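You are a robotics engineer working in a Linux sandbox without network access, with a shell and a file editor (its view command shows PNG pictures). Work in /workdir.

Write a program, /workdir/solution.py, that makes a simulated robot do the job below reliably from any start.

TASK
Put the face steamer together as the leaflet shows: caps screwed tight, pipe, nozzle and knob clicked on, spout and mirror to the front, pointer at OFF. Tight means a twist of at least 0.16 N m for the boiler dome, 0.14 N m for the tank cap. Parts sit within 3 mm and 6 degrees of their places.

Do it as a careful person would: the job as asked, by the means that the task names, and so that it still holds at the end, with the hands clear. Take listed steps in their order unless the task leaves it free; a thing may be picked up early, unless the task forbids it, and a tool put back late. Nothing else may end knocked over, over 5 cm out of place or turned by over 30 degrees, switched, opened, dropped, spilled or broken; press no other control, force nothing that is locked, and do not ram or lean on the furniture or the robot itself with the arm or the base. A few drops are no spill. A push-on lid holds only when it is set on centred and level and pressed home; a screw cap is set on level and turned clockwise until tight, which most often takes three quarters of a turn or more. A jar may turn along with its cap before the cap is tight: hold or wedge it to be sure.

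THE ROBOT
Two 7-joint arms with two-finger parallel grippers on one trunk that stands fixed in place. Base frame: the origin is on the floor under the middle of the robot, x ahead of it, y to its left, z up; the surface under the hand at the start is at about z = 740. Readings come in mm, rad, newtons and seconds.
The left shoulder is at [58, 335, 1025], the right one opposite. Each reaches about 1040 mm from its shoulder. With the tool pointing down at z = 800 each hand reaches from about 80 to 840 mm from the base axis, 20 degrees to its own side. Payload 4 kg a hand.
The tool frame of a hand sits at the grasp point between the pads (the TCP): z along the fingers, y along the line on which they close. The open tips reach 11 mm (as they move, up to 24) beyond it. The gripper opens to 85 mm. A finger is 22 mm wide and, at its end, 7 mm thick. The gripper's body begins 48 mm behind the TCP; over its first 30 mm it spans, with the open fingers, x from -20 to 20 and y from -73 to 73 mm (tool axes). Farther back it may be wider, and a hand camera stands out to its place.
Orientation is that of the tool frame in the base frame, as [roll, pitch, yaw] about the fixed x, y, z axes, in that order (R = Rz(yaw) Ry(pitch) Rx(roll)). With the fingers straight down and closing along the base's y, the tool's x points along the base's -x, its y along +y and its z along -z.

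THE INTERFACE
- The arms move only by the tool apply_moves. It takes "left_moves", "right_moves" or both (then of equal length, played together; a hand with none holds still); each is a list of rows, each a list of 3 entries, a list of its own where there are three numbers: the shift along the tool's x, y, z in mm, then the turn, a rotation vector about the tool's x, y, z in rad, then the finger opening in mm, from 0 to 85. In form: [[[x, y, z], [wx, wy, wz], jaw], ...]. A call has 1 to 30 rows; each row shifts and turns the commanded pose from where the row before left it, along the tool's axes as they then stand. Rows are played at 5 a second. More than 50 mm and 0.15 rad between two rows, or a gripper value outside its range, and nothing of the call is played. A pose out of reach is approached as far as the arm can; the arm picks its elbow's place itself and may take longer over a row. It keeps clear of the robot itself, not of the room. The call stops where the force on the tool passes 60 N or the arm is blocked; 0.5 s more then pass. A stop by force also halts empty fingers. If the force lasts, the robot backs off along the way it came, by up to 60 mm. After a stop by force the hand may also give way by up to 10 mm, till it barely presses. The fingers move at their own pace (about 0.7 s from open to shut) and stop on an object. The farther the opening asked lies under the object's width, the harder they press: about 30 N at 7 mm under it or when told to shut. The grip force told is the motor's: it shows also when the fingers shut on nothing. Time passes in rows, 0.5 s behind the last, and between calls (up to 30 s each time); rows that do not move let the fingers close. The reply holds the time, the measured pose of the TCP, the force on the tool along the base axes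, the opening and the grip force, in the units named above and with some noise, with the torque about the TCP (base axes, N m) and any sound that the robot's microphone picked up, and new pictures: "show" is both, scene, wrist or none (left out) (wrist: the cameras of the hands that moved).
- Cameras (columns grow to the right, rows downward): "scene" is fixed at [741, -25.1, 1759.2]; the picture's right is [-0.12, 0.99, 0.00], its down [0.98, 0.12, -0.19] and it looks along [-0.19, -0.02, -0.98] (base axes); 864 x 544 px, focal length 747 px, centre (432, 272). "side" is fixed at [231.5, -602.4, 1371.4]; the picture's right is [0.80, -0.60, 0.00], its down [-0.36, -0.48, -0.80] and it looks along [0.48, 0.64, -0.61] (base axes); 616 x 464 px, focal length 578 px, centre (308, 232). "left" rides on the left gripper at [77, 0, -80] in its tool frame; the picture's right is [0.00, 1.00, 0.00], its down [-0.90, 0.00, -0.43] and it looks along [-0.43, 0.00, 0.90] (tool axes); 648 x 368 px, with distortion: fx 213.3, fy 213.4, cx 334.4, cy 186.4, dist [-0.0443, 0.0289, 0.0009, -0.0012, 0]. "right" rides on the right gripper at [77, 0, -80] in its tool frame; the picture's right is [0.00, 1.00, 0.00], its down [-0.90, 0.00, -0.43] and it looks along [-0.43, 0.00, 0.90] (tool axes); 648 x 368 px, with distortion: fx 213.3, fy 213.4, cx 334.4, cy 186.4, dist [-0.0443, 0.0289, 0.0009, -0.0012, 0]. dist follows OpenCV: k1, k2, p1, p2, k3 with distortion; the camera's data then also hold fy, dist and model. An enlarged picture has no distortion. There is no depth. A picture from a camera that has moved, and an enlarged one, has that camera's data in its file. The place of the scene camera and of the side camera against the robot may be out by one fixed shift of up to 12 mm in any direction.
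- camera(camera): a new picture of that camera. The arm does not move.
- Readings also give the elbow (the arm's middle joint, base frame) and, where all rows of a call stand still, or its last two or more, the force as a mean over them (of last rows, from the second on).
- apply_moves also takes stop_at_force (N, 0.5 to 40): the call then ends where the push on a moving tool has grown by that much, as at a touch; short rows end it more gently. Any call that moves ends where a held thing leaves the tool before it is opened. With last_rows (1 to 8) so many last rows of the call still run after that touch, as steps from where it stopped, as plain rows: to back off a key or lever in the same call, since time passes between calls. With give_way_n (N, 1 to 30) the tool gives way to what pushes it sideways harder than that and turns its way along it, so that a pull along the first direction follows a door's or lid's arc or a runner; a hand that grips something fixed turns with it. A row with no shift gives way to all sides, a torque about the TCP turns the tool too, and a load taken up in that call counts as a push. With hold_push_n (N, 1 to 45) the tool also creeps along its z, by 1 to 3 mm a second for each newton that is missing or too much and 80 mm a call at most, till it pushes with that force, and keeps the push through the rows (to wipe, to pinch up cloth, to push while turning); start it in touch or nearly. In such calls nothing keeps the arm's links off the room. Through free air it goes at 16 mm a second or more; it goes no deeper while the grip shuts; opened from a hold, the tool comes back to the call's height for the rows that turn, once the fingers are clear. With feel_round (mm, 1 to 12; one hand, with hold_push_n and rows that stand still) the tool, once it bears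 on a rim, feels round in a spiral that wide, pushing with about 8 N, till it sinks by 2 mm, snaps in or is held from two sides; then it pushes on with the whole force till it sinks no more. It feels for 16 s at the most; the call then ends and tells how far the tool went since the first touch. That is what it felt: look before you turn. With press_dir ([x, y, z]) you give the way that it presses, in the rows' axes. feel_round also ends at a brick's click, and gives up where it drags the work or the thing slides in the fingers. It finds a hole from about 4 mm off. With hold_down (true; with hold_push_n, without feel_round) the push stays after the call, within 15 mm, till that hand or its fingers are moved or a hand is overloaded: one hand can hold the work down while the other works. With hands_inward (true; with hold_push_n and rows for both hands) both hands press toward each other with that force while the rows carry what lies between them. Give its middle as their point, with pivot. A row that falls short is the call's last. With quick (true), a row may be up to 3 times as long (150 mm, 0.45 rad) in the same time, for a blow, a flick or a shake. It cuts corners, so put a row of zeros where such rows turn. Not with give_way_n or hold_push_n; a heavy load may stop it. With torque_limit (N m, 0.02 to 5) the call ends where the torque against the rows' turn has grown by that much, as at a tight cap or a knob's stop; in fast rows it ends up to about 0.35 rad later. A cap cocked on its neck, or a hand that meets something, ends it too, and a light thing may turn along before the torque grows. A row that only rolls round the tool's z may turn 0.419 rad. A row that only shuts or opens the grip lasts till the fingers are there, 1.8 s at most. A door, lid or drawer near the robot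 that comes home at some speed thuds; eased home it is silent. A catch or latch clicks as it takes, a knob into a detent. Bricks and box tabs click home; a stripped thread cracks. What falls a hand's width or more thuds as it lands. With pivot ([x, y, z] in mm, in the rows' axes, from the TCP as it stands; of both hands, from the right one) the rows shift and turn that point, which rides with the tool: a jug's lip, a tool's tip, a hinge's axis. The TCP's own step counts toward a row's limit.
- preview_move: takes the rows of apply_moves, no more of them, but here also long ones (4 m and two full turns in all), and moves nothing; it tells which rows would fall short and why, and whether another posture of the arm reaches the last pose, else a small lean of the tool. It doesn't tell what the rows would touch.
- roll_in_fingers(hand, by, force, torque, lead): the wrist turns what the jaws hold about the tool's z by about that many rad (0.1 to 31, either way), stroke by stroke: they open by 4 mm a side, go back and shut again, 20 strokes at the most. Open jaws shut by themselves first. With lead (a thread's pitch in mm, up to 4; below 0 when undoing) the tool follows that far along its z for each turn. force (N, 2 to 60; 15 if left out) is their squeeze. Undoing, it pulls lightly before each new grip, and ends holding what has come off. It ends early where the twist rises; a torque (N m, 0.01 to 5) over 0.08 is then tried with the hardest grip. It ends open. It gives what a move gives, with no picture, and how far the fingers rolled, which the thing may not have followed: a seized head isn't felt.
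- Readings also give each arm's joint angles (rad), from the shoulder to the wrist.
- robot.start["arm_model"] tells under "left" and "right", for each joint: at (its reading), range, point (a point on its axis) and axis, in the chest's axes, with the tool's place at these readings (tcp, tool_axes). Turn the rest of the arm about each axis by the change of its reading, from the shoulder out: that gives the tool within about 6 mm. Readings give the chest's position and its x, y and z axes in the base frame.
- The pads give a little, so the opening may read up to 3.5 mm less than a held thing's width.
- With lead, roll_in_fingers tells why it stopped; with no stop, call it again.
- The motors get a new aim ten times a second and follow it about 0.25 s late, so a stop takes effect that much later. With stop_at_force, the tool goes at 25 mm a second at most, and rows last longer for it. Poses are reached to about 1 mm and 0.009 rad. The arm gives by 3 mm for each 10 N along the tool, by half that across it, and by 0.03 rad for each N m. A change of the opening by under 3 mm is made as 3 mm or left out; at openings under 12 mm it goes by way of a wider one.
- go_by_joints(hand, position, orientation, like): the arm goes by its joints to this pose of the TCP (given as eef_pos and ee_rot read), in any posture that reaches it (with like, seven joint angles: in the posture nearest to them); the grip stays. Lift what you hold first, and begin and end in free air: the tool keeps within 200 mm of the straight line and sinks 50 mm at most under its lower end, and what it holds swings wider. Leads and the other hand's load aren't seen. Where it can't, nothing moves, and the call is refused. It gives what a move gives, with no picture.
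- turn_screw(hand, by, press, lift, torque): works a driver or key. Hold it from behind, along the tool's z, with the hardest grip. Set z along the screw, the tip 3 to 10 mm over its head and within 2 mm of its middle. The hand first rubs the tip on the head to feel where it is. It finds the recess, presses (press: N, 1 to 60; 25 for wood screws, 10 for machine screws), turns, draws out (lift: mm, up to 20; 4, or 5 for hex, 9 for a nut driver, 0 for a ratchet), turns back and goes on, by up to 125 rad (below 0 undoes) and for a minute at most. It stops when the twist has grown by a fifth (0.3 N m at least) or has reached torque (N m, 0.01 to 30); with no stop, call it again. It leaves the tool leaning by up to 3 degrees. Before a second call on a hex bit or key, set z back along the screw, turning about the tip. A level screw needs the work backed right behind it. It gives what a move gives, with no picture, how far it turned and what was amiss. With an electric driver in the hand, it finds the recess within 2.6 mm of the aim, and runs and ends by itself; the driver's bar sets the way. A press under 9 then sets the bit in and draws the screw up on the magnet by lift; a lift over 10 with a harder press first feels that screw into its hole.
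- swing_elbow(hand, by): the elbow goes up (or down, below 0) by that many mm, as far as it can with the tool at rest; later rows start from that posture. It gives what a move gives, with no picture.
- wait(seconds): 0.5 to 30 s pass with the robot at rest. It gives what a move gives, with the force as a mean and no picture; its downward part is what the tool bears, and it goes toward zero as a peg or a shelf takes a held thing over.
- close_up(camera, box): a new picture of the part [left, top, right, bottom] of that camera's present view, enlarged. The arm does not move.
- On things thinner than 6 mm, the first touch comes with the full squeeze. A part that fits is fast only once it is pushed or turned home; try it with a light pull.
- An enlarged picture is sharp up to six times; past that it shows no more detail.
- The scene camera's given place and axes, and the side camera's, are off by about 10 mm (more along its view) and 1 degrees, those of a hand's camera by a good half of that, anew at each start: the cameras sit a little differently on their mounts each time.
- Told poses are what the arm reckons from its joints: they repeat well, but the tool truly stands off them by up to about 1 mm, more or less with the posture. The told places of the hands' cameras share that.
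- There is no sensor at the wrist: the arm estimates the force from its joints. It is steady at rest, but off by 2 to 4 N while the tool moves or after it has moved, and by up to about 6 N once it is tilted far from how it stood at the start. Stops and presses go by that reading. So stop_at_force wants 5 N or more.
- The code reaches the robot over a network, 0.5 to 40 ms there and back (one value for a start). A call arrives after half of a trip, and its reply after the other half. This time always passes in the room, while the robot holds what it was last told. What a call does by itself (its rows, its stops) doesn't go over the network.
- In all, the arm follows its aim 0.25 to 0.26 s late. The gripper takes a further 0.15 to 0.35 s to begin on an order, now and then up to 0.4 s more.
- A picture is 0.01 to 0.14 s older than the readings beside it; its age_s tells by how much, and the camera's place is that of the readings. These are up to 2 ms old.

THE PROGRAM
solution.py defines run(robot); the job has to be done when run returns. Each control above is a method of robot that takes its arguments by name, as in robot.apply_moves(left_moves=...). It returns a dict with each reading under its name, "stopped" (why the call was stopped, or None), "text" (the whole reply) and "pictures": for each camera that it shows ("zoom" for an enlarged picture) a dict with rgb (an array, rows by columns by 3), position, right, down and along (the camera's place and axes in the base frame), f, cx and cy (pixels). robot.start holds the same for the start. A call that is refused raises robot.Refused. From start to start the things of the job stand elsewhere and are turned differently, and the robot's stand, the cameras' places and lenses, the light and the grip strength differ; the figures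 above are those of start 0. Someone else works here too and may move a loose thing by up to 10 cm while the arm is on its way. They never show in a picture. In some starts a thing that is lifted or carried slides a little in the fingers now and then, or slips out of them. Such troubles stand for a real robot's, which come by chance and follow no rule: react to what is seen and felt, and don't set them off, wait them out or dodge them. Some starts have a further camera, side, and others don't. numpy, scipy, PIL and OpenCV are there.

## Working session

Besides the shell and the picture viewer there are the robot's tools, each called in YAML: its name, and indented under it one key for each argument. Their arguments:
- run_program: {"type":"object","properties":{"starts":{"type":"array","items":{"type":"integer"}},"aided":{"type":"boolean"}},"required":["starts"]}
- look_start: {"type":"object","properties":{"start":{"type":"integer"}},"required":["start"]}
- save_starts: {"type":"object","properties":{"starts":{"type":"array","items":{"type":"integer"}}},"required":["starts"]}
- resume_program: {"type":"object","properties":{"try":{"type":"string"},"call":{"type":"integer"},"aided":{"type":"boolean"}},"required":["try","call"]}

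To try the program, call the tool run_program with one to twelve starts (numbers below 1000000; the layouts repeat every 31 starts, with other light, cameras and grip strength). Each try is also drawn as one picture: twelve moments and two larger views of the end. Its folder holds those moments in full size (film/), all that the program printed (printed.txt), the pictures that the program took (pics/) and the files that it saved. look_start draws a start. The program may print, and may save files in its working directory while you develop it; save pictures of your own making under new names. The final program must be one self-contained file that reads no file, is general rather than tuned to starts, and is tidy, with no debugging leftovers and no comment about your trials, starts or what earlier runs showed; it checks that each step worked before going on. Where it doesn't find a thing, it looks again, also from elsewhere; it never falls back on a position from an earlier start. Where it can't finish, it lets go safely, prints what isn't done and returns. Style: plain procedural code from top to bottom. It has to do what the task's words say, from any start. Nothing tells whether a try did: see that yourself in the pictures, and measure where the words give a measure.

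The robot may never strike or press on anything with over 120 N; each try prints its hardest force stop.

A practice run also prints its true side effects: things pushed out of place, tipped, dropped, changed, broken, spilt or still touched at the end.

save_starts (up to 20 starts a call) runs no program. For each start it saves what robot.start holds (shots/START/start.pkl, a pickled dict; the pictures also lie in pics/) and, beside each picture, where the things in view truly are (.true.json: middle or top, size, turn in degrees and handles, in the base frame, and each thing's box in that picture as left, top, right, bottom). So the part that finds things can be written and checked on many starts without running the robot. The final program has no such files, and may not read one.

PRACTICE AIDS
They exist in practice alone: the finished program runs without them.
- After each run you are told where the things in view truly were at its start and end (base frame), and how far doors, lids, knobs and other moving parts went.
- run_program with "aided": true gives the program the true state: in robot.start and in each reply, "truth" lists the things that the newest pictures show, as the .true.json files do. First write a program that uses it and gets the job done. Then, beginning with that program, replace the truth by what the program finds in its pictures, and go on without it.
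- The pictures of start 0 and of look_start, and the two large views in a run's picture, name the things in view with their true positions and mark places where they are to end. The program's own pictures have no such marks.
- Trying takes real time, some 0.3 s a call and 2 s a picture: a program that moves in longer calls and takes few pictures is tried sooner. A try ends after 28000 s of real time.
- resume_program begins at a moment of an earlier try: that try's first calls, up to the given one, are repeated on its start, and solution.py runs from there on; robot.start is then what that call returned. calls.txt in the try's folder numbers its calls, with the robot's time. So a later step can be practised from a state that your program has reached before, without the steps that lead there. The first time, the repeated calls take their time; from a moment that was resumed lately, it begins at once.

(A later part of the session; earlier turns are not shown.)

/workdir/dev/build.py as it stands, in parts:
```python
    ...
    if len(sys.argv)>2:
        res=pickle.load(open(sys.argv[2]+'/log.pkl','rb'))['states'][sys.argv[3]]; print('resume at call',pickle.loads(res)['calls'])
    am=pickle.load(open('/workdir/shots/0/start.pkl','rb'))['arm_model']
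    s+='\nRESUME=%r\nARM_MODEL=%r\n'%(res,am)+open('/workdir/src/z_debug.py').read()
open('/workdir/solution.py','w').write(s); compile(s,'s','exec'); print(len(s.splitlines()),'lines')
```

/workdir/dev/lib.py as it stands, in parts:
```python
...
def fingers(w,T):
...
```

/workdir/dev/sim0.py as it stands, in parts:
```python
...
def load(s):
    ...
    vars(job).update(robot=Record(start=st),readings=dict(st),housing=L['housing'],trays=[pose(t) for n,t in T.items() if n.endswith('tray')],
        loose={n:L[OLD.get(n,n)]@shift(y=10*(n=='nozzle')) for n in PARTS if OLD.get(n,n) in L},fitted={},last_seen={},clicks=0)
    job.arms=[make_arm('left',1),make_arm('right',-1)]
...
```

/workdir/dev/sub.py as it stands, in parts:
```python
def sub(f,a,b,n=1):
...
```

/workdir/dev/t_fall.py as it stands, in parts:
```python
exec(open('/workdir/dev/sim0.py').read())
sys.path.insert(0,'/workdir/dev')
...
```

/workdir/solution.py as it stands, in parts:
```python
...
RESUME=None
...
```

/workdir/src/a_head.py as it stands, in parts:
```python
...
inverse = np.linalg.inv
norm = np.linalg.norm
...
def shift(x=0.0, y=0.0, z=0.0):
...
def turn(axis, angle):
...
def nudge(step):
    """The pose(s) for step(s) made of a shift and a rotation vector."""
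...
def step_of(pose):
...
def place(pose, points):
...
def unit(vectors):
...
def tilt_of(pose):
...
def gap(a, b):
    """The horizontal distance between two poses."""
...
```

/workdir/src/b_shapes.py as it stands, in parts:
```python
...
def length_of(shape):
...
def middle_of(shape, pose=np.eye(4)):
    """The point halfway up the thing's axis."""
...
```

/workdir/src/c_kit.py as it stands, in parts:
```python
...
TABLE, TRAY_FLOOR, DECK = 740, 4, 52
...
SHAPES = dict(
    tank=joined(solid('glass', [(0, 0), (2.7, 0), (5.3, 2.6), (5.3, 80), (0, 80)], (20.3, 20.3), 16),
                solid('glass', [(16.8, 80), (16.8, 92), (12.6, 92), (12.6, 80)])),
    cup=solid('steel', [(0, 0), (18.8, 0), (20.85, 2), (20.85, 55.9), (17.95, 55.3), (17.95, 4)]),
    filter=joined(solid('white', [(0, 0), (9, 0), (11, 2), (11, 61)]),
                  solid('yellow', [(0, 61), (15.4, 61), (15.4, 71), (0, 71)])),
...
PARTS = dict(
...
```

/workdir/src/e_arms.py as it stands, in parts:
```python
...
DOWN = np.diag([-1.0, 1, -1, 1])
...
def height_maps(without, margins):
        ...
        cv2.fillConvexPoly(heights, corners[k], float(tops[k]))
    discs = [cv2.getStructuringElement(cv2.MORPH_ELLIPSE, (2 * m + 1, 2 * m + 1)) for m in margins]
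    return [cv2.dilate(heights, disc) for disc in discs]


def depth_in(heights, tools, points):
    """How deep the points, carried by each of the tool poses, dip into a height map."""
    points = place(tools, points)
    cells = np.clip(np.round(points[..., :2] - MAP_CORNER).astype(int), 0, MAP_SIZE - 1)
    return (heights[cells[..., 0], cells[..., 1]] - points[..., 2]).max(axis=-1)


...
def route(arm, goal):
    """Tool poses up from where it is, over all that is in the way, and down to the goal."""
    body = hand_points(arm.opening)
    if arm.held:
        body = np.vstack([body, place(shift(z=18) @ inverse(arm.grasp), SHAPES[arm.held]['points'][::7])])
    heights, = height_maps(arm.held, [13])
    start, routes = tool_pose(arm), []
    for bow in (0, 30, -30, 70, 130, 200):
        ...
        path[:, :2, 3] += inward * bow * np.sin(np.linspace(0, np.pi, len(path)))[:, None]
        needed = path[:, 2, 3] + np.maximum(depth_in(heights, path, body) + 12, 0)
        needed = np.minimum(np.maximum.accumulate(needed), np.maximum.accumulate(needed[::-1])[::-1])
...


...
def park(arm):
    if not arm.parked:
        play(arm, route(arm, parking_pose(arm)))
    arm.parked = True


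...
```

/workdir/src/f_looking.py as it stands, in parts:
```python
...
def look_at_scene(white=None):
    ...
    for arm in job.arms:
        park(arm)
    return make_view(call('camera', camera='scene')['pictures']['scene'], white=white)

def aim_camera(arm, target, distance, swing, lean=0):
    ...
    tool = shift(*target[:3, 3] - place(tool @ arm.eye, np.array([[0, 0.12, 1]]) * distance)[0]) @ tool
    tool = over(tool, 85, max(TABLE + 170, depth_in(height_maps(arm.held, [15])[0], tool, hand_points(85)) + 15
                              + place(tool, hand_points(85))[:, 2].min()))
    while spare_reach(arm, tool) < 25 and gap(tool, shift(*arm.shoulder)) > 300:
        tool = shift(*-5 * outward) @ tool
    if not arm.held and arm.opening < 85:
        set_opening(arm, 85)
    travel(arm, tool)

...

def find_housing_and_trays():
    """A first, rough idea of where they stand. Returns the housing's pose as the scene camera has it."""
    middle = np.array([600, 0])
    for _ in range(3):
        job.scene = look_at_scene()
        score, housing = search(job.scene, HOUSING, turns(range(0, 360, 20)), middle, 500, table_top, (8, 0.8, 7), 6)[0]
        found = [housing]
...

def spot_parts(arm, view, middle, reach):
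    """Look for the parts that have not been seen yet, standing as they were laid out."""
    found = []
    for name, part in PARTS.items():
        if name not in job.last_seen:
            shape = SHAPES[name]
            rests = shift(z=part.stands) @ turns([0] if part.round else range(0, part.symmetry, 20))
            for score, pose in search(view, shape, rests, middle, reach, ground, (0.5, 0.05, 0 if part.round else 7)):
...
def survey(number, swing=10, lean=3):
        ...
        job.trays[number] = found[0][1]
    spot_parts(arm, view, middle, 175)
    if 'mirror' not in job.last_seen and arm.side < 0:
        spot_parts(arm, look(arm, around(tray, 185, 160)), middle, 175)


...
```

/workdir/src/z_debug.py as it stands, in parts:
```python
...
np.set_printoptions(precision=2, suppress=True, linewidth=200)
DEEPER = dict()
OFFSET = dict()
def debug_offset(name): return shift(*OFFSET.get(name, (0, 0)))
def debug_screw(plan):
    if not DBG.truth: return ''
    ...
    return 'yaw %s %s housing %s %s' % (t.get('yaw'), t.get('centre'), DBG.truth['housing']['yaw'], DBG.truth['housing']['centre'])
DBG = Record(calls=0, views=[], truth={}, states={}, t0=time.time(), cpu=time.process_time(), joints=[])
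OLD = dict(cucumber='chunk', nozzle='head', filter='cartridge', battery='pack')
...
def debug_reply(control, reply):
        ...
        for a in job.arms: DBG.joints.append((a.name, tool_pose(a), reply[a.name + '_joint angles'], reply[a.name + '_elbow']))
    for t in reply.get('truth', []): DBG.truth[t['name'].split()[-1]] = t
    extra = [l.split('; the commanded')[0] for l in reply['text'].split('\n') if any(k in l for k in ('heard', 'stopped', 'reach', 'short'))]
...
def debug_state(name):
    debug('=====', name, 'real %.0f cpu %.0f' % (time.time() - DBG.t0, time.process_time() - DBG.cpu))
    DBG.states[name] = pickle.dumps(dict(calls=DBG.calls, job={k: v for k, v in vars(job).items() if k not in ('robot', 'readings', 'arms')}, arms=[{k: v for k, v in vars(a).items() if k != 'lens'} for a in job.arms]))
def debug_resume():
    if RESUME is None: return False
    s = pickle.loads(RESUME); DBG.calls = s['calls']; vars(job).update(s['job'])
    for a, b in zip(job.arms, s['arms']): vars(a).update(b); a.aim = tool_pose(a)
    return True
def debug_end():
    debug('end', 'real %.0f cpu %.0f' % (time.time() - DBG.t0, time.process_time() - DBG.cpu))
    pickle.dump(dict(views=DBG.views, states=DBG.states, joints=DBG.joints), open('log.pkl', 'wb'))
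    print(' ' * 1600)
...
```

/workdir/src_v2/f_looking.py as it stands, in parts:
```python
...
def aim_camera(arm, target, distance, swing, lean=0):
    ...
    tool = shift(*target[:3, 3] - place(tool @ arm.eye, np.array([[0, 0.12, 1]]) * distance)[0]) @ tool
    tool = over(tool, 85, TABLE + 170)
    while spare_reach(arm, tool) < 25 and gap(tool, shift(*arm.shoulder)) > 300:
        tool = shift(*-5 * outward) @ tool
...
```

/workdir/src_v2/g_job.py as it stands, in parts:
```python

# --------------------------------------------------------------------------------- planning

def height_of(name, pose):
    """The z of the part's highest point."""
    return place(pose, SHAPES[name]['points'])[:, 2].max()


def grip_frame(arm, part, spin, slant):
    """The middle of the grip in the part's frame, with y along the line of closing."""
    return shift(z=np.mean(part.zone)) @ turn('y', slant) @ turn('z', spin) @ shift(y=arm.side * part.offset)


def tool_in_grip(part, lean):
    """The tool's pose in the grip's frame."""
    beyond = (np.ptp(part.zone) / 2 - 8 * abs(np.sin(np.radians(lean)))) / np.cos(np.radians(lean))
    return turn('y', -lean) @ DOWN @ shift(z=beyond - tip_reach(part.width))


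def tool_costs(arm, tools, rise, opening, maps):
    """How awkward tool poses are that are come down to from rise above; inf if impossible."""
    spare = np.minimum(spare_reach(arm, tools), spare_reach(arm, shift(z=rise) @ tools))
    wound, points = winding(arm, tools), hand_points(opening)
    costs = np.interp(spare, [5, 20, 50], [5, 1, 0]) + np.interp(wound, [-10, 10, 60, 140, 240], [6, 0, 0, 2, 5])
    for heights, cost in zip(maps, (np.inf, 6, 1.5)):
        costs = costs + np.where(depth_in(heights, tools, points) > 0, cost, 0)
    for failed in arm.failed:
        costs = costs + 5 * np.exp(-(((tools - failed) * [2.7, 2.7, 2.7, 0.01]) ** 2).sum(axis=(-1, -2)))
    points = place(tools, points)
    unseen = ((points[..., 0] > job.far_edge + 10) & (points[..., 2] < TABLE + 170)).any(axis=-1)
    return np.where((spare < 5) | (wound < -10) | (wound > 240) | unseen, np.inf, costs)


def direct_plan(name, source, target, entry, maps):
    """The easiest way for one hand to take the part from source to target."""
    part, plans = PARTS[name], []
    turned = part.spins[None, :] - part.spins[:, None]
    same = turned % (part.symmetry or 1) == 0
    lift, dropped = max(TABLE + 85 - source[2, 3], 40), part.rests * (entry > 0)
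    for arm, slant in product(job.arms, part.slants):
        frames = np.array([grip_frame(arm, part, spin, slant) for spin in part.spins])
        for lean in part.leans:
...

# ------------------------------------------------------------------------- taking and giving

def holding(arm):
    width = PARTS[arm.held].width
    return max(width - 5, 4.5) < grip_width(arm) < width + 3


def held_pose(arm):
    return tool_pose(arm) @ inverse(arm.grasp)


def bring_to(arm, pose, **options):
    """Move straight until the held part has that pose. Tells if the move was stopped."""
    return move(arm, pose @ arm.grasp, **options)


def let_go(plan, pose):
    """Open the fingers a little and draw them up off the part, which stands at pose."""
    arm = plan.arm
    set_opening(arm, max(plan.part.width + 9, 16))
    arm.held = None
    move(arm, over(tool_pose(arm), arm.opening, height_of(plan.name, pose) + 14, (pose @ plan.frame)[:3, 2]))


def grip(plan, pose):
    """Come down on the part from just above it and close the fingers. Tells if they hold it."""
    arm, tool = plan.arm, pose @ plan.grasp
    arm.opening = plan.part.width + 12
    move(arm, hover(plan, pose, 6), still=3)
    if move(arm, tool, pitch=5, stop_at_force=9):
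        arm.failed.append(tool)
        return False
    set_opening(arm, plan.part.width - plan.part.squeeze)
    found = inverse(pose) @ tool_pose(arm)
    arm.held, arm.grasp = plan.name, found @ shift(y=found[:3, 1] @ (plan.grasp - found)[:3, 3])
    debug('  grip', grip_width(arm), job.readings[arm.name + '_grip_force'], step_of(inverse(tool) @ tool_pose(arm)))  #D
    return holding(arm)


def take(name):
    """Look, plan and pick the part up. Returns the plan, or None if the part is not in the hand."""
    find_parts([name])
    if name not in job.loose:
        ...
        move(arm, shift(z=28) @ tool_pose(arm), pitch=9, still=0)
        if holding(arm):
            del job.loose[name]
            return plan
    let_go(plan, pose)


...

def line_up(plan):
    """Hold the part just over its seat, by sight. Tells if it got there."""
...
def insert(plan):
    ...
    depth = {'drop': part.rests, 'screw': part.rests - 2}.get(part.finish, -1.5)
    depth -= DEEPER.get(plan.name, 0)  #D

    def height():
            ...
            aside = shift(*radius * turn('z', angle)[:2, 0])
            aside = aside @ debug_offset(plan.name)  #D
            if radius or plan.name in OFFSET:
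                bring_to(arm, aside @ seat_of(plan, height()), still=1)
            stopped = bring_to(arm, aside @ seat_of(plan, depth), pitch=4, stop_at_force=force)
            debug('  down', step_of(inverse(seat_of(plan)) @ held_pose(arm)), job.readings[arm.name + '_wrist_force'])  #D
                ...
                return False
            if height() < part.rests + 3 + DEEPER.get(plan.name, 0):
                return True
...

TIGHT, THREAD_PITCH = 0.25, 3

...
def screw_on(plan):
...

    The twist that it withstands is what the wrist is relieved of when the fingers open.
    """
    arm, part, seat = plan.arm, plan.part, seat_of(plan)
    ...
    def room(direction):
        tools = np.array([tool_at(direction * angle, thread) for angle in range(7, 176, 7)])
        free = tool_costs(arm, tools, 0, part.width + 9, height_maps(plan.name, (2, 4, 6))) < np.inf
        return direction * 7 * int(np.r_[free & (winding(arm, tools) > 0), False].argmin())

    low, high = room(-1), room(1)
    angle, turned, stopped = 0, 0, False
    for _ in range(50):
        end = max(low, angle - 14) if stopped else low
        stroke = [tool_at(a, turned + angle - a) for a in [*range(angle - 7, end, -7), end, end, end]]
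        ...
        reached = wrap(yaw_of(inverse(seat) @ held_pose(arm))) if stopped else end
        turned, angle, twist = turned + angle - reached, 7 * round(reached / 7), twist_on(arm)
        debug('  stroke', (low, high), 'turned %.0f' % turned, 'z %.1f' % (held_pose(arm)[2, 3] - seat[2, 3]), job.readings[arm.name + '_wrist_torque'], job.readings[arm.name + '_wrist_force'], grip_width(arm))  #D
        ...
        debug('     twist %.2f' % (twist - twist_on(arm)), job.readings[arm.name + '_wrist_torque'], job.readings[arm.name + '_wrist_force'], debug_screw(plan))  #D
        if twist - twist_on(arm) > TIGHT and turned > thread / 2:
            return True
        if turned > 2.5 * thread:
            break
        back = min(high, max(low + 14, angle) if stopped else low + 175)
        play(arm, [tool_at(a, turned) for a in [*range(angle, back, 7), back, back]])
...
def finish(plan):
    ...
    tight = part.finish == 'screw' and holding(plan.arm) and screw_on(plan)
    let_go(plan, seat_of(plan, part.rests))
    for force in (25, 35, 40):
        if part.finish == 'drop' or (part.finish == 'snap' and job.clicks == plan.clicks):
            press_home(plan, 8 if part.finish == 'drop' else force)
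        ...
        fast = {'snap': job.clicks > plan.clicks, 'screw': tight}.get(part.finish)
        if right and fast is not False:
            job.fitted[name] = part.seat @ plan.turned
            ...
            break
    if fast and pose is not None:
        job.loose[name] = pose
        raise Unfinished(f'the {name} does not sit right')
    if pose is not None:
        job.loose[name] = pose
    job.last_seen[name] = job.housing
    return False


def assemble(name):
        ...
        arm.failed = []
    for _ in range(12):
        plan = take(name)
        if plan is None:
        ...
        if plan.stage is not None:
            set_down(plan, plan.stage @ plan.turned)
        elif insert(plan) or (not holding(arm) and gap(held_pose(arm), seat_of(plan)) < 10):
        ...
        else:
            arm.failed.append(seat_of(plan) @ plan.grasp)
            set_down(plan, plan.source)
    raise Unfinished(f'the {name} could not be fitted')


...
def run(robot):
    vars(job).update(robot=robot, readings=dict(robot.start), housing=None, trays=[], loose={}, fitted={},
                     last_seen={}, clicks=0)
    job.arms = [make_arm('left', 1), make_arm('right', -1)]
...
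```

```bash
cd /workdir && cat > /tmp/e2.py <<'E'
exec(open('dev/sub.py').read())
sub('f_looking.py', '''def spot_parts(arm, view, middle, reach):
    """Look for the parts that have not been seen yet, standing as they were laid out."""
    found = []
    for name, part in PARTS.items():
        if name not in job.last_seen:
            shape = SHAPES[name]
''', '''def spot_parts(arm, view, names, middle, reach):
    """Look for those of the parts that have not been seen yet, standing as they were laid out."""
    found = []
    for name in names:
        if name not in job.last_seen:
            part, shape = PARTS[name], SHAPES[name]
''')
sub('f_looking.py', '''    spot_parts(arm, view, middle, 175)
    if 'mirror' not in job.last_seen and arm.side < 0:
        spot_parts(arm, look(arm, around(tray, 185, 160)), middle, 175)
''', '''    spot_parts(arm, view, PARTS, middle, 175)
    if 'mirror' not in job.last_seen:
        spot_parts(arm, look(arm, around(tray, 185, 160)), ['mirror'], middle, 175)
''')
s=open('src/g_job.py').read()
i=s.index('# ------------------------------------------------------------------------- taking and giving')
head='''

# --------------------------------------------------------------------------------- planning

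def height_of(name, pose):
    """The z of the part's highest point."""
    return place(pose, SHAPES[name]['points'])[:, 2].max()


def top_grips(arm, name):
    """The grips from above with which a part is seated.

    A grip's frame lies between the pads, in the part's frame, with y along the line of closing;
    its grasp is the tool's pose there. The part looks the same to it after each of the turns.
    """
    part, grips = PARTS[name], []
    for spin, slant, lean in product(part.spins, part.slants, part.leans):
        frame = shift(z=np.mean(part.zone)) @ turn('y', slant) @ turn('z', spin) @ shift(y=arm.side * part.offset)
        beyond = (np.ptp(part.zone) / 2 - 8 * abs(np.sin(np.radians(lean)))) / np.cos(np.radians(lean))
        grasp = frame @ turn('y', -lean) @ DOWN @ shift(z=beyond - tip_reach(part.width))
        grips.append((frame, grasp, lean, (abs(lean) + abs(slant)) / 10))
    frames, grasps, leans, costs = map(np.array, zip(*grips))
    return [Record(arm=arm, width=part.width, frames=frames, grasps=grasps, leans=leans, costs=costs, seats=True,
                   turns=turns(range(0, 360, part.symmetry or 10)))]


def side_grips(arm, name):
    """Further grips for a part that has fallen: across it or from end to end, at any lean."""
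    part, points, length = PARTS[name], SHAPES[name]['points'], length_of(SHAPES[name])
    spins, kinds = turns([0] if part.round else range(0, part.symmetry, 90)), []
    clasps = [(shift(z=length / 2) @ turn('x', side), points, 2) for side in (90, -90)]
    if not part.offset:
        clasps += [(shift(z=z) @ spin, points[abs(points[:, 2] - z) < 5], cost)
                   for z, cost in ((np.mean(part.zone), 0), (0.45 * length, 1)) for spin in spins]
    for frame, touched, cost in clasps:
        across = place(inverse(frame), touched)[:, 1]
        width, frame = np.ptp(across), frame @ shift(y=across.min() + np.ptp(across) / 2)
        leans, asides, beyonds = np.array([*product(range(-175, 180, 10), (0, -7, 7), (12, 6, 2))]).T
        steps = np.c_[asides, 0 * asides, beyonds - tip_reach(np.clip(width, 0, 85)), np.zeros((len(leans), 3))]
        grasps = frame @ nudge(np.outer(-leans, np.eye(6)[4])) @ DOWN @ nudge(steps)
        x, y, z = np.moveaxis(place(inverse(grasps), points[::3]), -1, 0)
        in_the_way = ((abs(x) < 12) & (abs(y) > width / 2 + 2) & (z < tip_reach(np.clip(width, 0, 85)))) | (z < -42)
        free = ~(in_the_way & (abs(x) < 60)).any(axis=1)
        if 8 < width < 73 and free.any():
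            kinds.append(Record(arm=arm, width=width, frames=np.array([frame] * free.sum()), grasps=grasps[free],
                                leans=leans[free], costs=(2 + cost + abs(asides) / 7 + 4 / beyonds)[free],
                                seats=name == 'mirror' and cost == 0,
                                turns=turns(range(0, 360, 10 if part.round else part.symmetry))))
    return kinds


def tool_costs(arm, tools, rise, opening, maps):
    """How awkward tool poses are that are come down to from rise above; inf if impossible."""
    costs = np.full(tools.shape[:-2], np.inf)
    able = (tools[..., 2, 2] < -0.38) & (abs(tools[..., 2, 1]) < 0.6)
    tools, raised = tools[able], (tools + np.multiply.outer(rise, shift(z=1) - np.eye(4)))[able]
    spare, wound = np.minimum(spare_reach(arm, tools), spare_reach(arm, raised)), winding(arm, tools)
    bends, wrists = (wrist_bend(arm, tools), wrist_bend(arm, raised)), to_wrist(arm, tools)
    cost = (np.interp(spare, [5, 20, 50], [5, 1, 0], left=np.inf)
            + np.interp(wound, [-5, 15, 65, 145, 245], [6, 0, 0, 2, 5], left=np.inf, right=np.inf)
            + np.interp(np.minimum(*bends), [15, 35], [5, 0], left=np.inf)
            + np.interp(np.maximum(*bends), [95, 112], [0, 5], right=np.inf)
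            + np.interp(norm(wrists, axis=-1), [300, 380], [5, 0], left=np.inf)
            + np.interp(wrists[:, 0], [130, 220], [5, 0], left=np.inf)
            + np.interp(tools[:, 2, 2], [-0.8, -0.38], [0, 2]) + 4 * tools[:, 2, 1] ** 2)
    for failed in arm.failed:
        cost += 5 * np.exp(-(((tools - failed) * [2.7, 2.7, 2.7, 0.01]) ** 2).sum(axis=(-1, -2)))
    hand = hand_points(opening)
    points = place(tools[cost < np.inf], hand)
    unseen = ((points[..., 0] > job.far_edge + 10) & (points[..., 2] < TABLE + 170)).any(axis=-1)
    near = [(dips(heights, points) + margin * (hand[:, 2] < -40)).max(axis=-1) > 0 for margin, heights in maps.items()]
    cost[cost < np.inf] += np.where(unseen | near[0], np.inf, 6 * near[1] + 1.5 * near[2])
    costs[able] = cost
    return costs


def stage_poses(name):
    """Poses, most on the free table in front of the housing, in which the part can be taken anew."""
    spots = [job.housing @ shift(x, -220) for x in (0, -90, 90)]
    spot = max(spots, key=lambda s: min([130] + [gap(s, p) for other, p in job.loose.items() if other != name]))
    spot = shift(*spot[:2, 3], TABLE)
    lying = [spot @ rest for rest in attitudes(name, [90], 12)]
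    if name == 'mirror':
        return [job.housing @ PARTS[name].seat @ turn('z', 180)] + lying
    return [spot @ rest for rest in attitudes(name, [0])] + lying


def cheapest_plan(name, kinds, stages, maps):
    """The first move on the easiest way from where the part is, by any of the stages, to its seat."""
    part, source, seat = PARTS[name], job.loose[name], job.housing @ PARTS[name].seat
    poses = np.array([source, shift(z=part.rests) @ seat] + stages)
    seated = np.array([False] + [gap(pose, seat) < 1 for pose in poses[1:]])
    rises = np.where(seated, part.entry + 25 - part.rests, np.maximum(TABLE + 85 - poses[:, 2, 3], 40))
    tables = []
    for kind in kinds:
        tools = poses[:, None, None] @ kind.turns[:, None] @ kind.grasps
        table = tool_costs(kind.arm, tools, rises[:, None, None], kind.width + 8, maps) + kind.costs / 2
        if part.finish == 'screw':
            table[1] += sum(np.isinf(np.roll(table[1], k, axis=0)) / abs(k) for k in range(-6, 7) if k)
        table[seated & (not kind.seats)] = np.inf
        tables.append(table)
    costs, remaining = np.hstack([table.min(axis=1) for table in tables]), np.full(len(poses), np.inf)
    remaining[1] = 0
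    for _ in range(3):
        onward = (costs + remaining[:, None]).min(axis=0)
        remaining[2:] = (costs[2:] + onward + 6).min(axis=1)
    number = (costs[0] + onward).argmin()
    cost, goal = costs[0, number] + onward[number], (costs[:, number] + remaining).argmin()
    for kind, table in zip(kinds, tables):
        if number < len(kind.grasps):
            break
        number -= len(kind.grasps)
    before, after = kind.turns[table[[0, goal], :, number].argmin(axis=1)]
    turned = after @ inverse(before)
    return Record(cost=cost, name=name, part=part, arm=kind.arm, width=kind.width, lean=kind.leans[number],
                  frame=before @ kind.frames[number], grasp=before @ kind.grasps[number], source=source,
                  turned=inverse(seat) @ poses[goal] @ turned if goal > 1 else turned,
                  stage=None if seated[goal] else poses[goal] @ turned, backwards=goal > 1 and seated[goal])


def make_plan(name):
    """How to bring a part to its seat: directly, or by way of the table for a better grip."""
    maps = height_maps(name, (2, 5, 10))
    job.far_edge = max(place(pose, shape['points'])[:, 0].max() for shape, pose in things())
    kinds = [kind for arm in job.arms for kind in top_grips(arm, name)]
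    plan = cheapest_plan(name, kinds, [], maps)
    if plan.cost > 12:
        kinds += [kind for arm in job.arms for kind in side_grips(arm, name)]
        plan = cheapest_plan(name, kinds, stage_poses(name), maps)
    debug_plan(plan)  #D
    if plan.cost == np.inf:
        raise Unfinished(f'no hand can bring the {name} to its place')
    return plan


def way_out(tool):
    """The direction nearest to straight up in which the open fingers slide off what is between them."""
    return unit([0, 0, 1] - tool[2, 1] * tool[:3, 1])


def hover(plan, pose, clearance):
    """The tool's pose on its way to the part at pose, that far over the part's top."""
    tool = pose @ plan.grasp
    return over(tool, plan.arm.opening, height_of(plan.name, pose) + clearance, way_out(tool))


def seat_of(plan, height=0.0):
    return shift(z=height) @ job.housing @ plan.part.seat @ plan.turned


'''
open('src/g_job.py','w').write(head+s[i:])
sub('e_arms.py', '''    discs = [cv2.getStructuringElement(cv2.MORPH_ELLIPSE, (2 * m + 1, 2 * m + 1)) for m in margins]
    return [cv2.dilate(heights, disc) for disc in discs]


def depth_in(heights, tools, points):
    """How deep the points, carried by each of the tool poses, dip into a height map."""
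    points = place(tools, points)
    cells = np.clip(np.round(points[..., :2] - MAP_CORNER).astype(int), 0, MAP_SIZE - 1)
    return (heights[cells[..., 0], cells[..., 1]] - points[..., 2]).max(axis=-1)
''', '''    return {margin: cv2.dilate(heights, cv2.getStructuringElement(cv2.MORPH_ELLIPSE, (2 * margin + 1,) * 2))
            for margin in margins}


def dips(heights, points):
    """How deep the points dip into a height map."""
    cells = np.clip(np.round(points[..., :2] - MAP_CORNER).astype(int), 0, MAP_SIZE - 1)
    return heights[cells[..., 0], cells[..., 1]] - points[..., 2]


def lift_needed(arm, tools):
    """By how much each of the tool poses must be raised for the hand and its load to keep well clear."""
    body = hand_points(arm.opening)
    if arm.held:
        load = place(inverse(arm.grasp), SHAPES[arm.held]['points'][::7])
        body = np.vstack([body, load, load + [0, 0, 18]])
    return np.maximum(dips(height_maps(arm.held, [13])[13], place(tools, body)).max(axis=-1) + 12, 0)
''')
sub('e_arms.py', '''    body = hand_points(arm.opening)
    if arm.held:
        body = np.vstack([body, place(shift(z=18) @ inverse(arm.grasp), SHAPES[arm.held]['points'][::7])])
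    heights, = height_maps(arm.held, [13])
''', '')
sub('e_arms.py', "np.maximum(depth_in(heights, path, body) + 12, 0)", "lift_needed(arm, path)")
sub('f_looking.py', '''    tool = over(tool, 85, max(TABLE + 170, depth_in(height_maps(arm.held, [15])[0], tool, hand_points(85)) + 15
                              + place(tool, hand_points(85))[:, 2].min()))
''', '''    tool = over(tool, 85, TABLE + 170)
''')
sub('f_looking.py', '''        set_opening(arm, 85)
    travel(arm, tool)''', '''        set_opening(arm, 85)
    travel(arm, shift(z=lift_needed(arm, tool)) @ tool)''')

# ---- taking and giving
s=open('src/g_job.py').read()
i=s.index('def holding(arm):'); j=s.index('def line_up(plan):')
s=s[:i]+'''def holding(arm):
    return max(arm.width - 5, 4.5) < grip_width(arm) < arm.width + 3


def held_pose(arm):
    return tool_pose(arm) @ inverse(arm.grasp)


def bring_to(arm, pose, **options):
    """Move straight until the held part has that pose. Tells if the move was stopped."""
    return move(arm, pose @ arm.grasp, **options)


def let_go(plan, pose):
    """Open the fingers a little and draw them up off the part, which rests at pose."""
    arm = plan.arm
    set_opening(arm, max(plan.width + 9, 16))
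    arm.held = None
    move(arm, over(tool_pose(arm), arm.opening, height_of(plan.name, pose) + 14, way_out(tool_pose(arm))))


def lose(plan):
    """Note that the part has left the fingers."""
    job.lost_at[plan.name], plan.arm.held = middle_of(SHAPES[plan.name], held_pose(plan.arm)), None


def grip(plan, pose):
    """Come down on the part from just above it and close the fingers. Tells if they hold it."""
    arm, tool = plan.arm, pose @ plan.grasp
    roomy = tool_costs(arm, tool[None], 0, plan.width + 12, height_maps(plan.name, (3, 4, 5)))[0] < np.inf
    arm.opening = plan.width + (12 if roomy else 8)
    move(arm, hover(plan, pose, 6), still=3)
    if move(arm, tool, pitch=5, stop_at_force=9):
        if norm((tool_pose(arm) - tool)[:3, 3]) > 3:
            return False
        move(arm, shift(z=1.5) @ tool_pose(arm))
    set_opening(arm, plan.width - plan.part.squeeze)
    found = inverse(pose) @ tool_pose(arm)
    arm.held, arm.width, arm.grasp = plan.name, plan.width, found @ shift(y=found[:3, 1] @ (plan.grasp - found)[:3, 3])
    debug('  grip', grip_width(arm), job.readings[arm.name + '_grip_force'], step_of(inverse(tool) @ tool_pose(arm)))  #D
    return holding(arm)


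def take(name):
    """Look, plan and pick the part up. Returns the plan, or None if the part is not in the hand."""
    find_parts(name)
    plan, pose, known = make_plan(name), job.loose[name], len(job.loose)
    arm = plan.arm
    tallest = max(height_of(other, at) for other, at in job.loose.items() if other in (name, 'tank', 'dome', 'filter'))
    arm.opening = 85
    high = over(pose @ plan.grasp, 85, max(tallest + 15, height_of(name, pose) + 45))
    high = shift(*-25 * unit(np.r_[high[:2, 3] - arm.shoulder[:2], 0])) @ high
    travel(arm, shift(z=lift_needed(arm, high)) @ high)
    check_parts(arm, look(arm, np.vstack([around(pose, 95, 50), *round_part(name, pose, 10)])), pose[:2, 3], 140)
    if len(job.loose) < known or gap(job.loose[name], pose) > 10:
        return None

    pose, arm.opening = job.loose[name], max(plan.width + 12, 40)
    if travel(arm, hover(plan, pose, 14)):
        pose, score = refit(look(arm, round_part(name, pose, 12)), name, pose)
        debug('  hover %.2f' % score, step_of(inverse(job.loose[name]) @ pose), truth_error(name, pose))  #D
        del job.loose[name]
        if score < 0.8 * plan.part.likeness:
            return None
        plan.source = job.last_seen[name] = pose
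        if grip(plan, pose):
            move(arm, shift(*28 * way_out(tool_pose(arm))) @ tool_pose(arm), pitch=9, still=0)
            if holding(arm):
                return plan
            let_go(plan, pose)
            return None
        let_go(plan, pose)
    arm.failed.append(pose @ plan.grasp)


def measure_grip(plan, target, others=()):
    """See how the part sits in the fingers, where it may have slid.

    Returns the view, which also shows the target, or None if the part cannot be made out.
    """
    arm, play, shape = plan.arm, plan.part.play, SHAPES[plan.name]
    pose = held_pose(arm)
    frame = pose @ plan.frame
    view = look(arm, np.vstack([place(pose, shape['points']), around(target, 45)]))

    def merit(entry):
        step = step_of(inverse(frame) @ entry[0] @ inverse(pose) @ frame)
        debug('  held %.2f' % entry[1], step)  #D
        return entry[1] - min(0.035 * norm(step[:3]) + 0.01 * norm(step[3:]), 0.12)

    fits = [fit([view], shape, pose, np.minimum(play, [0.3, 0.3, 0.15, 1, 1, 1]), frame, others, tries=0),
            fit([view], shape, pose, play, frame, others, tries=6)]
    if max(quality for _, quality in fits) < 0.45:
        fits += [fit([view], shape, shift(*-sunk * way_out(tool_pose(arm))) @ pose,
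                     np.multiply(play, [2, 1, 1, 1, 1.5, 1]), frame, others, tries=8) for sunk in (9, 20)]
    pose, quality = max(fits, key=merit)
    debug_fit(view, plan.name, shape, pose, others, quality)  #D
    debug('       chose %.2f' % quality, 'w', grip_width(arm), truth_error(plan.name, pose))  #D
    if quality > 0.28:
        arm.grasp = inverse(pose) @ tool_pose(arm)
        return view


def set_down(plan, target):
    """Put the held part down at target, on the table or where it came from, and see how it has come to rest."""
    arm, name = plan.arm, plan.name
    if holding(arm):
        travel(arm, shift(z=40) @ target @ arm.grasp)
    if holding(arm):
        measure_grip(plan, target)
        bring_to(arm, shift(z=20) @ target)
    if holding(arm):
        bring_to(arm, shift(z=-2) @ target, pitch=3, stop_at_force=6)
        debug('  set down', step_of(inverse(target) @ held_pose(arm)))  #D
        job.last_seen[name] = target
        let_go(plan, target)
        inspect(name, middle_of(SHAPES[name], target))
    else:
        lose(plan)


'''+s[j:]
open('src/g_job.py','w').write(s)
sub('g_job.py', '''            if radius or plan.name in OFFSET:
                bring_to(arm, aside @ seat_of(plan, height()), still=1)
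''', '''            bring_to(arm, aside @ seat_of(plan, min(height(), part.entry + 3)), still=1)
''')
sub('g_job.py', "    depth -= DEEPER.get(plan.name, 0)  #D\n", "")
sub('g_job.py', " + DEEPER.get(plan.name, 0)", "")
sub('g_job.py', "            aside = aside @ debug_offset(plan.name)  #D\n", "")
sub('g_job.py', "TIGHT, THREAD_PITCH = 0.25, 3", "TIGHT, THREAD_PITCH = 0.16, 3")
sub('g_job.py', '''    The twist that it withstands is what the wrist is relieved of when the fingers open.
''', '''    The twist that it withstands is what the wrist is relieved of when the fingers open. As that
    reading is rough, it has to exceed the twist asked for by a wide margin, or several times over.
''')
sub('g_job.py', '''        free = tool_costs(arm, tools, 0, part.width + 9, height_maps(plan.name, (2, 4, 6))) < np.inf
        return direction * 7 * int(np.r_[free & (winding(arm, tools) > 0), False].argmin())''',
'''        free = tool_costs(arm, tools, 0, part.width + 9, height_maps(plan.name, (2, 4, 6))) < np.inf
        return direction * 7 * int(np.r_[free & (winding(arm, tools) > 5), False].argmin())''')
sub('g_job.py', "    angle, turned, stopped = 0, 0, False", "    angle, turned, excess, stopped = 0, 0, 0, False")
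sub('g_job.py', "end = max(low, angle - 14) if stopped else low", "end = max(low, angle - 10) if stopped else low")
sub('g_job.py', "turned, angle, twist = turned + angle - reached, 7 * round(reached / 7), twist_on(arm)", "turned, angle, twist = turned + angle - reached, round(reached), twist_on(arm)")
sub('g_job.py', '''        if twist - twist_on(arm) > TIGHT and turned > thread / 2:
            return True
''', '''        excess = max(0, excess + twist - twist_on(arm) - TIGHT)
        if excess > 0.25 and turned > thread / 2:
            return True
''')
sub('g_job.py', "max(low + 14, angle) if stopped", "max(low + 10, angle) if stopped")
sub('g_job.py', '''    let_go(plan, seat_of(plan, part.rests))
    for force''', '''    let_go(plan, seat_of(plan, part.rests))
    job.last_seen[name] = seat_of(plan)
    for force''')
sub('g_job.py', "if right and fast is not False:", "if right and fast is not False and not plan.backwards:")
sub('g_job.py', '''    if fast and pose is not None:
        job.loose[name] = pose
        raise Unfinished(f'the {name} does not sit right')
    if pose is not None:
        job.loose[name] = pose
    job.last_seen[name] = job.housing
    return False''', '''    if pose is not None:
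        note(name, pose)
        if fast:
            raise Unfinished(f'the {name} does not sit right')
    return False''')
sub('g_job.py', "for _ in range(12):\n        plan = take", "for _ in range(20):\n        plan = take")
sub('g_job.py', "set_down(plan, plan.stage @ plan.turned)", "set_down(plan, plan.stage)")
sub('g_job.py', '''        else:
            arm.failed.append(seat_of(plan) @ plan.grasp)
            set_down(plan, plan.source)
''', '''        else:
            if holding(arm):
                arm.failed.append(seat_of(plan) @ plan.grasp)
            set_down(plan, plan.source)
''')
sub('g_job.py', '''    find_housing_and_trays()
    for arm in job.arms:
        calibrate(arm)
        survey(min(job.trays, key=lambda tray: gap(tray, shift(*arm.shoulder))))
    find_parts(['mirror'])
''', '''    seen_from_above = find_housing_and_trays()
    for arm in job.arms:
        calibrate(arm)
        survey(np.argmin([gap(tray, shift(*arm.shoulder)) for tray in job.trays]))
    job.scene.pose = job.housing @ inverse(seen_from_above) @ job.scene.pose
    find_parts('mirror')
''')
sub('g_job.py', "last_seen={}, clicks=0)", "last_seen={}, lost_at={}, clicks=0)")
sub('g_job.py', '''        if not arm.parked:
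            park(arm)
''', '''        park(arm)
''')
sub('z_debug.py', '''DEEPER = dict()
OFFSET = dict()
def debug_offset(name): return shift(*OFFSET.get(name, (0, 0)))
''', '''def debug_heat(name, heat): cv2.imwrite('heat_%d_%s.png' % (DBG.calls, name), (heat * 255).astype(np.uint8))
def debug_plan(plan):
    t = plan.source @ plan.grasp; e = (plan.stage if plan.stage is not None else seat_of(plan)); p = e @ plan.grasp
    debug('plan', plan.name, plan.arm.name, 'cost %.1f w %.1f' % (plan.cost, plan.width), 'lean', plan.lean, 'tilt %.0f->%.0f' % (tilt_of(plan.source), tilt_of(e)),
          'tool %.0f/%.0f->%.0f/%.0f' % (np.degrees(np.arcsin(t[2, 0])), np.degrees(np.arcsin(t[2, 1])), np.degrees(np.arcsin(p[2, 0])), np.degrees(np.arcsin(p[2, 1]))),
          'wind %.0f->%.0f bend %.0f->%.0f' % (winding(plan.arm, t), winding(plan.arm, p), wrist_bend(plan.arm, t), wrist_bend(plan.arm, p)), 'staged' * (plan.stage is not None), 'backwards' * bool(plan.backwards))
''')
sub('z_debug.py', "if k not in ('robot', 'readings', 'arms')}", "if k not in ('robot', 'readings', 'arms', 'scene')}")
sub('z_debug.py', '''    s = pickle.loads(RESUME); DBG.calls = s['calls']; vars(job).update(s['job'])
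''', '''    s, pic, pose = pickle.loads(RESUME); s = pickle.loads(s); DBG.calls = s['calls']; vars(job).update(s['job'])
    job.scene = make_view({**pic, 'rgb': cv2.imdecode(pic['rgb'], 1)}); job.scene.pose = pose
''')
sub('z_debug.py', "joints=DBG.joints)", "joints=DBG.joints, scene=(DBG.scene, getattr(getattr(job, 'scene', None), 'pose', None)))")
sub('z_debug.py', "joints=[])", "joints=[], scene=None)")
sub('z_debug.py', "    for t in reply.get('truth'", "    if control == 'camera' and DBG.scene is None and 'scene' in reply['pictures']: p = reply['pictures']['scene']; DBG.scene = {**p, 'rgb': cv2.imencode('.jpg', p['rgb'], [cv2.IMWRITE_JPEG_QUALITY, 95])[1]}\n    for t in reply.get('truth'")
E
python3 /tmp/e2.py
python3 - <<'E'
s=open('/workdir/dev/build.py').read()
s=s.replace("res=pickle.load(open(sys.argv[2]+'/log.pkl','rb'))['states'][sys.argv[3]]; print('resume at call',pickle.loads(res)['calls'])","L=pickle.load(open(sys.argv[2]+'/log.pkl','rb')); res=L['states'][sys.argv[3]]; print('resume at call',pickle.loads(res)['calls']); res=pickle.dumps((res,*L['scene']))")
open('/workdir/dev/build.py','w').write(s)
s=open('/workdir/dev/sim0.py').read()
s=s.replace("last_seen={},clicks=0)","last_seen={},lost_at={},clicks=0)")
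s+='''
exec([b for b in open('/workdir/src/z_debug.py').read().split('def ') if b.startswith('debug_plan')][0].join(['def ','']))
'''
open('/workdir/dev/sim0.py','w').write(s)
E
cat > dev/t_plan.py <<'E'
exec(open('/workdir/dev/sim0.py').read())
def debug(*a): print(S,*a,'%.1fs'%(time.time()-t0))
for S in map(int,sys.argv[1:]):
    load(S)
    for name in PARTS:
        t0=time.time()
        if name not in job.loose: continue
        try: plan=make_plan(name)
        except Unfinished as e: print(e)
        del job.loose[name]; job.fitted[name]=PARTS[name].seat
E
export OMP_NUM_THREADS=1 OPENBLAS_NUM_THREADS=1; python3 dev/build.py; python3 dev/t_plan.py 0 15
```

```text
1662 lines
0 plan cup left cost 0.0 w 41.8 lean 0 tilt 0->0 tool 0/0->0/0 wind 17->23 bend 42->71   0.1s
0 plan tank right cost 1.1 w 51.6 lean 0 tilt 0->0 tool 0/0->0/0 wind 95->27 bend 42->76   0.0s
0 plan filter right cost 0.8 w 31.0 lean 8 tilt 0->0 tool -8/0->-8/0 wind 55->30 bend 49->67   0.1s
0 plan ring left cost 0.0 w 6.4 lean 0 tilt 0->0 tool 0/0->0/0 wind 19->21 bend 63->69   0.0s
0 plan basket left cost 0.0 w 42.0 lean 0 tilt 0->0 tool 0/0->0/0 wind 22->23 bend 68->73   0.1s
0 plan cucumber left cost 0.0 w 24.0 lean 0 tilt 0->0 tool 0/0->0/0 wind 17->23 bend 59->75   0.1s
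0 plan dome left cost 0.1 w 60.0 lean 0 tilt 0->0 tool 0/0->0/0 wind 22->63 bend 39->73   0.1s
0 plan cap right cost 1.2 w 44.6 lean 0 tilt 0->0 tool 0/0->0/0 wind 59->87 bend 39->81   0.1s
0 plan knob right cost 4.0 w 28.0 lean 15 tilt 0->0 tool -15/0->-15/0 wind 21->100 bend 38->75   0.1s
0 plan vial right cost 0.0 w 19.6 lean 0 tilt 0->0 tool 0/0->0/0 wind 61->34 bend 45->66   0.1s
0 plan battery right cost 3.2 w 45.6 lean 0 tilt 0->0 tool 0/0->0/0 wind 4->30 bend 52->61   0.0s
0 plan pipe left cost 0.2 w 39.8 lean 0 tilt 0->0 tool 0/0->0/0 wind 25->23 bend 51->79   0.1s
0 plan nozzle left cost 5.1 w 42.0 lean 0 tilt 0->0 tool 0/0->0/0 wind 122->179 bend 50->85   0.1s
0 plan mirror right cost 9.7 w 58.0 lean -8 tilt 0->0 tool 8/-18->8/-18 wind 167->200 bend 62->62   0.1s
15 plan cup right cost 1.5 w 41.8 lean 15 tilt 0->0 tool -15/0->-15/0 wind 56->37 bend 55->58   0.1s
15 plan tank right cost 1.4 w 51.6 lean 0 tilt 0->0 tool 0/0->0/0 wind 82->21 bend 49->81   0.0s
15 plan filter right cost 1.2 w 31.0 lean 8 tilt 0->0 tool -8/0->-8/0 wind 63->23 bend 56->69   0.0s
15 plan ring left cost 4.4 w 6.4 lean 0 tilt 0->0 tool 0/0->0/0 wind 64->75 bend 71->85   0.0s
15 plan basket left cost 1.5 w 42.0 lean 15 tilt 0->0 tool -15/0->-15/0 wind 20->20 bend 48->56   0.0s
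15 plan cucumber left cost 1.5 w 24.0 lean 15 tilt 0->0 tool -15/0->-15/0 wind 16->20 bend 39->57   0.0s
15 plan dome left cost 3.3 w 60.0 lean 15 tilt 0->0 tool -15/0->-15/0 wind 84->32 bend 35->58   0.0s
15 plan cap right cost 1.6 w 44.6 lean 8 tilt 0->0 tool -8/0->-8/0 wind 69->34 bend 36->70   0.0s
15 plan knob right cost 6.4 w 28.0 lean 15 tilt 0->0 tool -15/0->-15/0 wind 6->94 bend 43->72   0.1s
15 plan vial right cost 0.0 w 19.6 lean 0 tilt 0->0 tool 0/0->0/0 wind 59->28 bend 51->69   0.0s
15 plan battery right cost 6.1 w 45.6 lean -12 tilt 0->0 tool 12/0->12/0 wind 171->20 bend 38->88   0.0s
15 plan pipe left cost 1.5 w 39.8 lean 15 tilt 0->0 tool -15/0->-15/0 wind 41->19 bend 36->62   0.0s
15 plan nozzle left cost 6.0 w 42.0 lean -22 tilt 0->0 tool 22/0->22/0 wind 93->182 bend 40->51   0.0s
15 plan mirror right cost 10.1 w 58.0 lean -15 tilt 0->0 tool 14/-18->14/-18 wind 159->195 bend 64->54   0.0s
```

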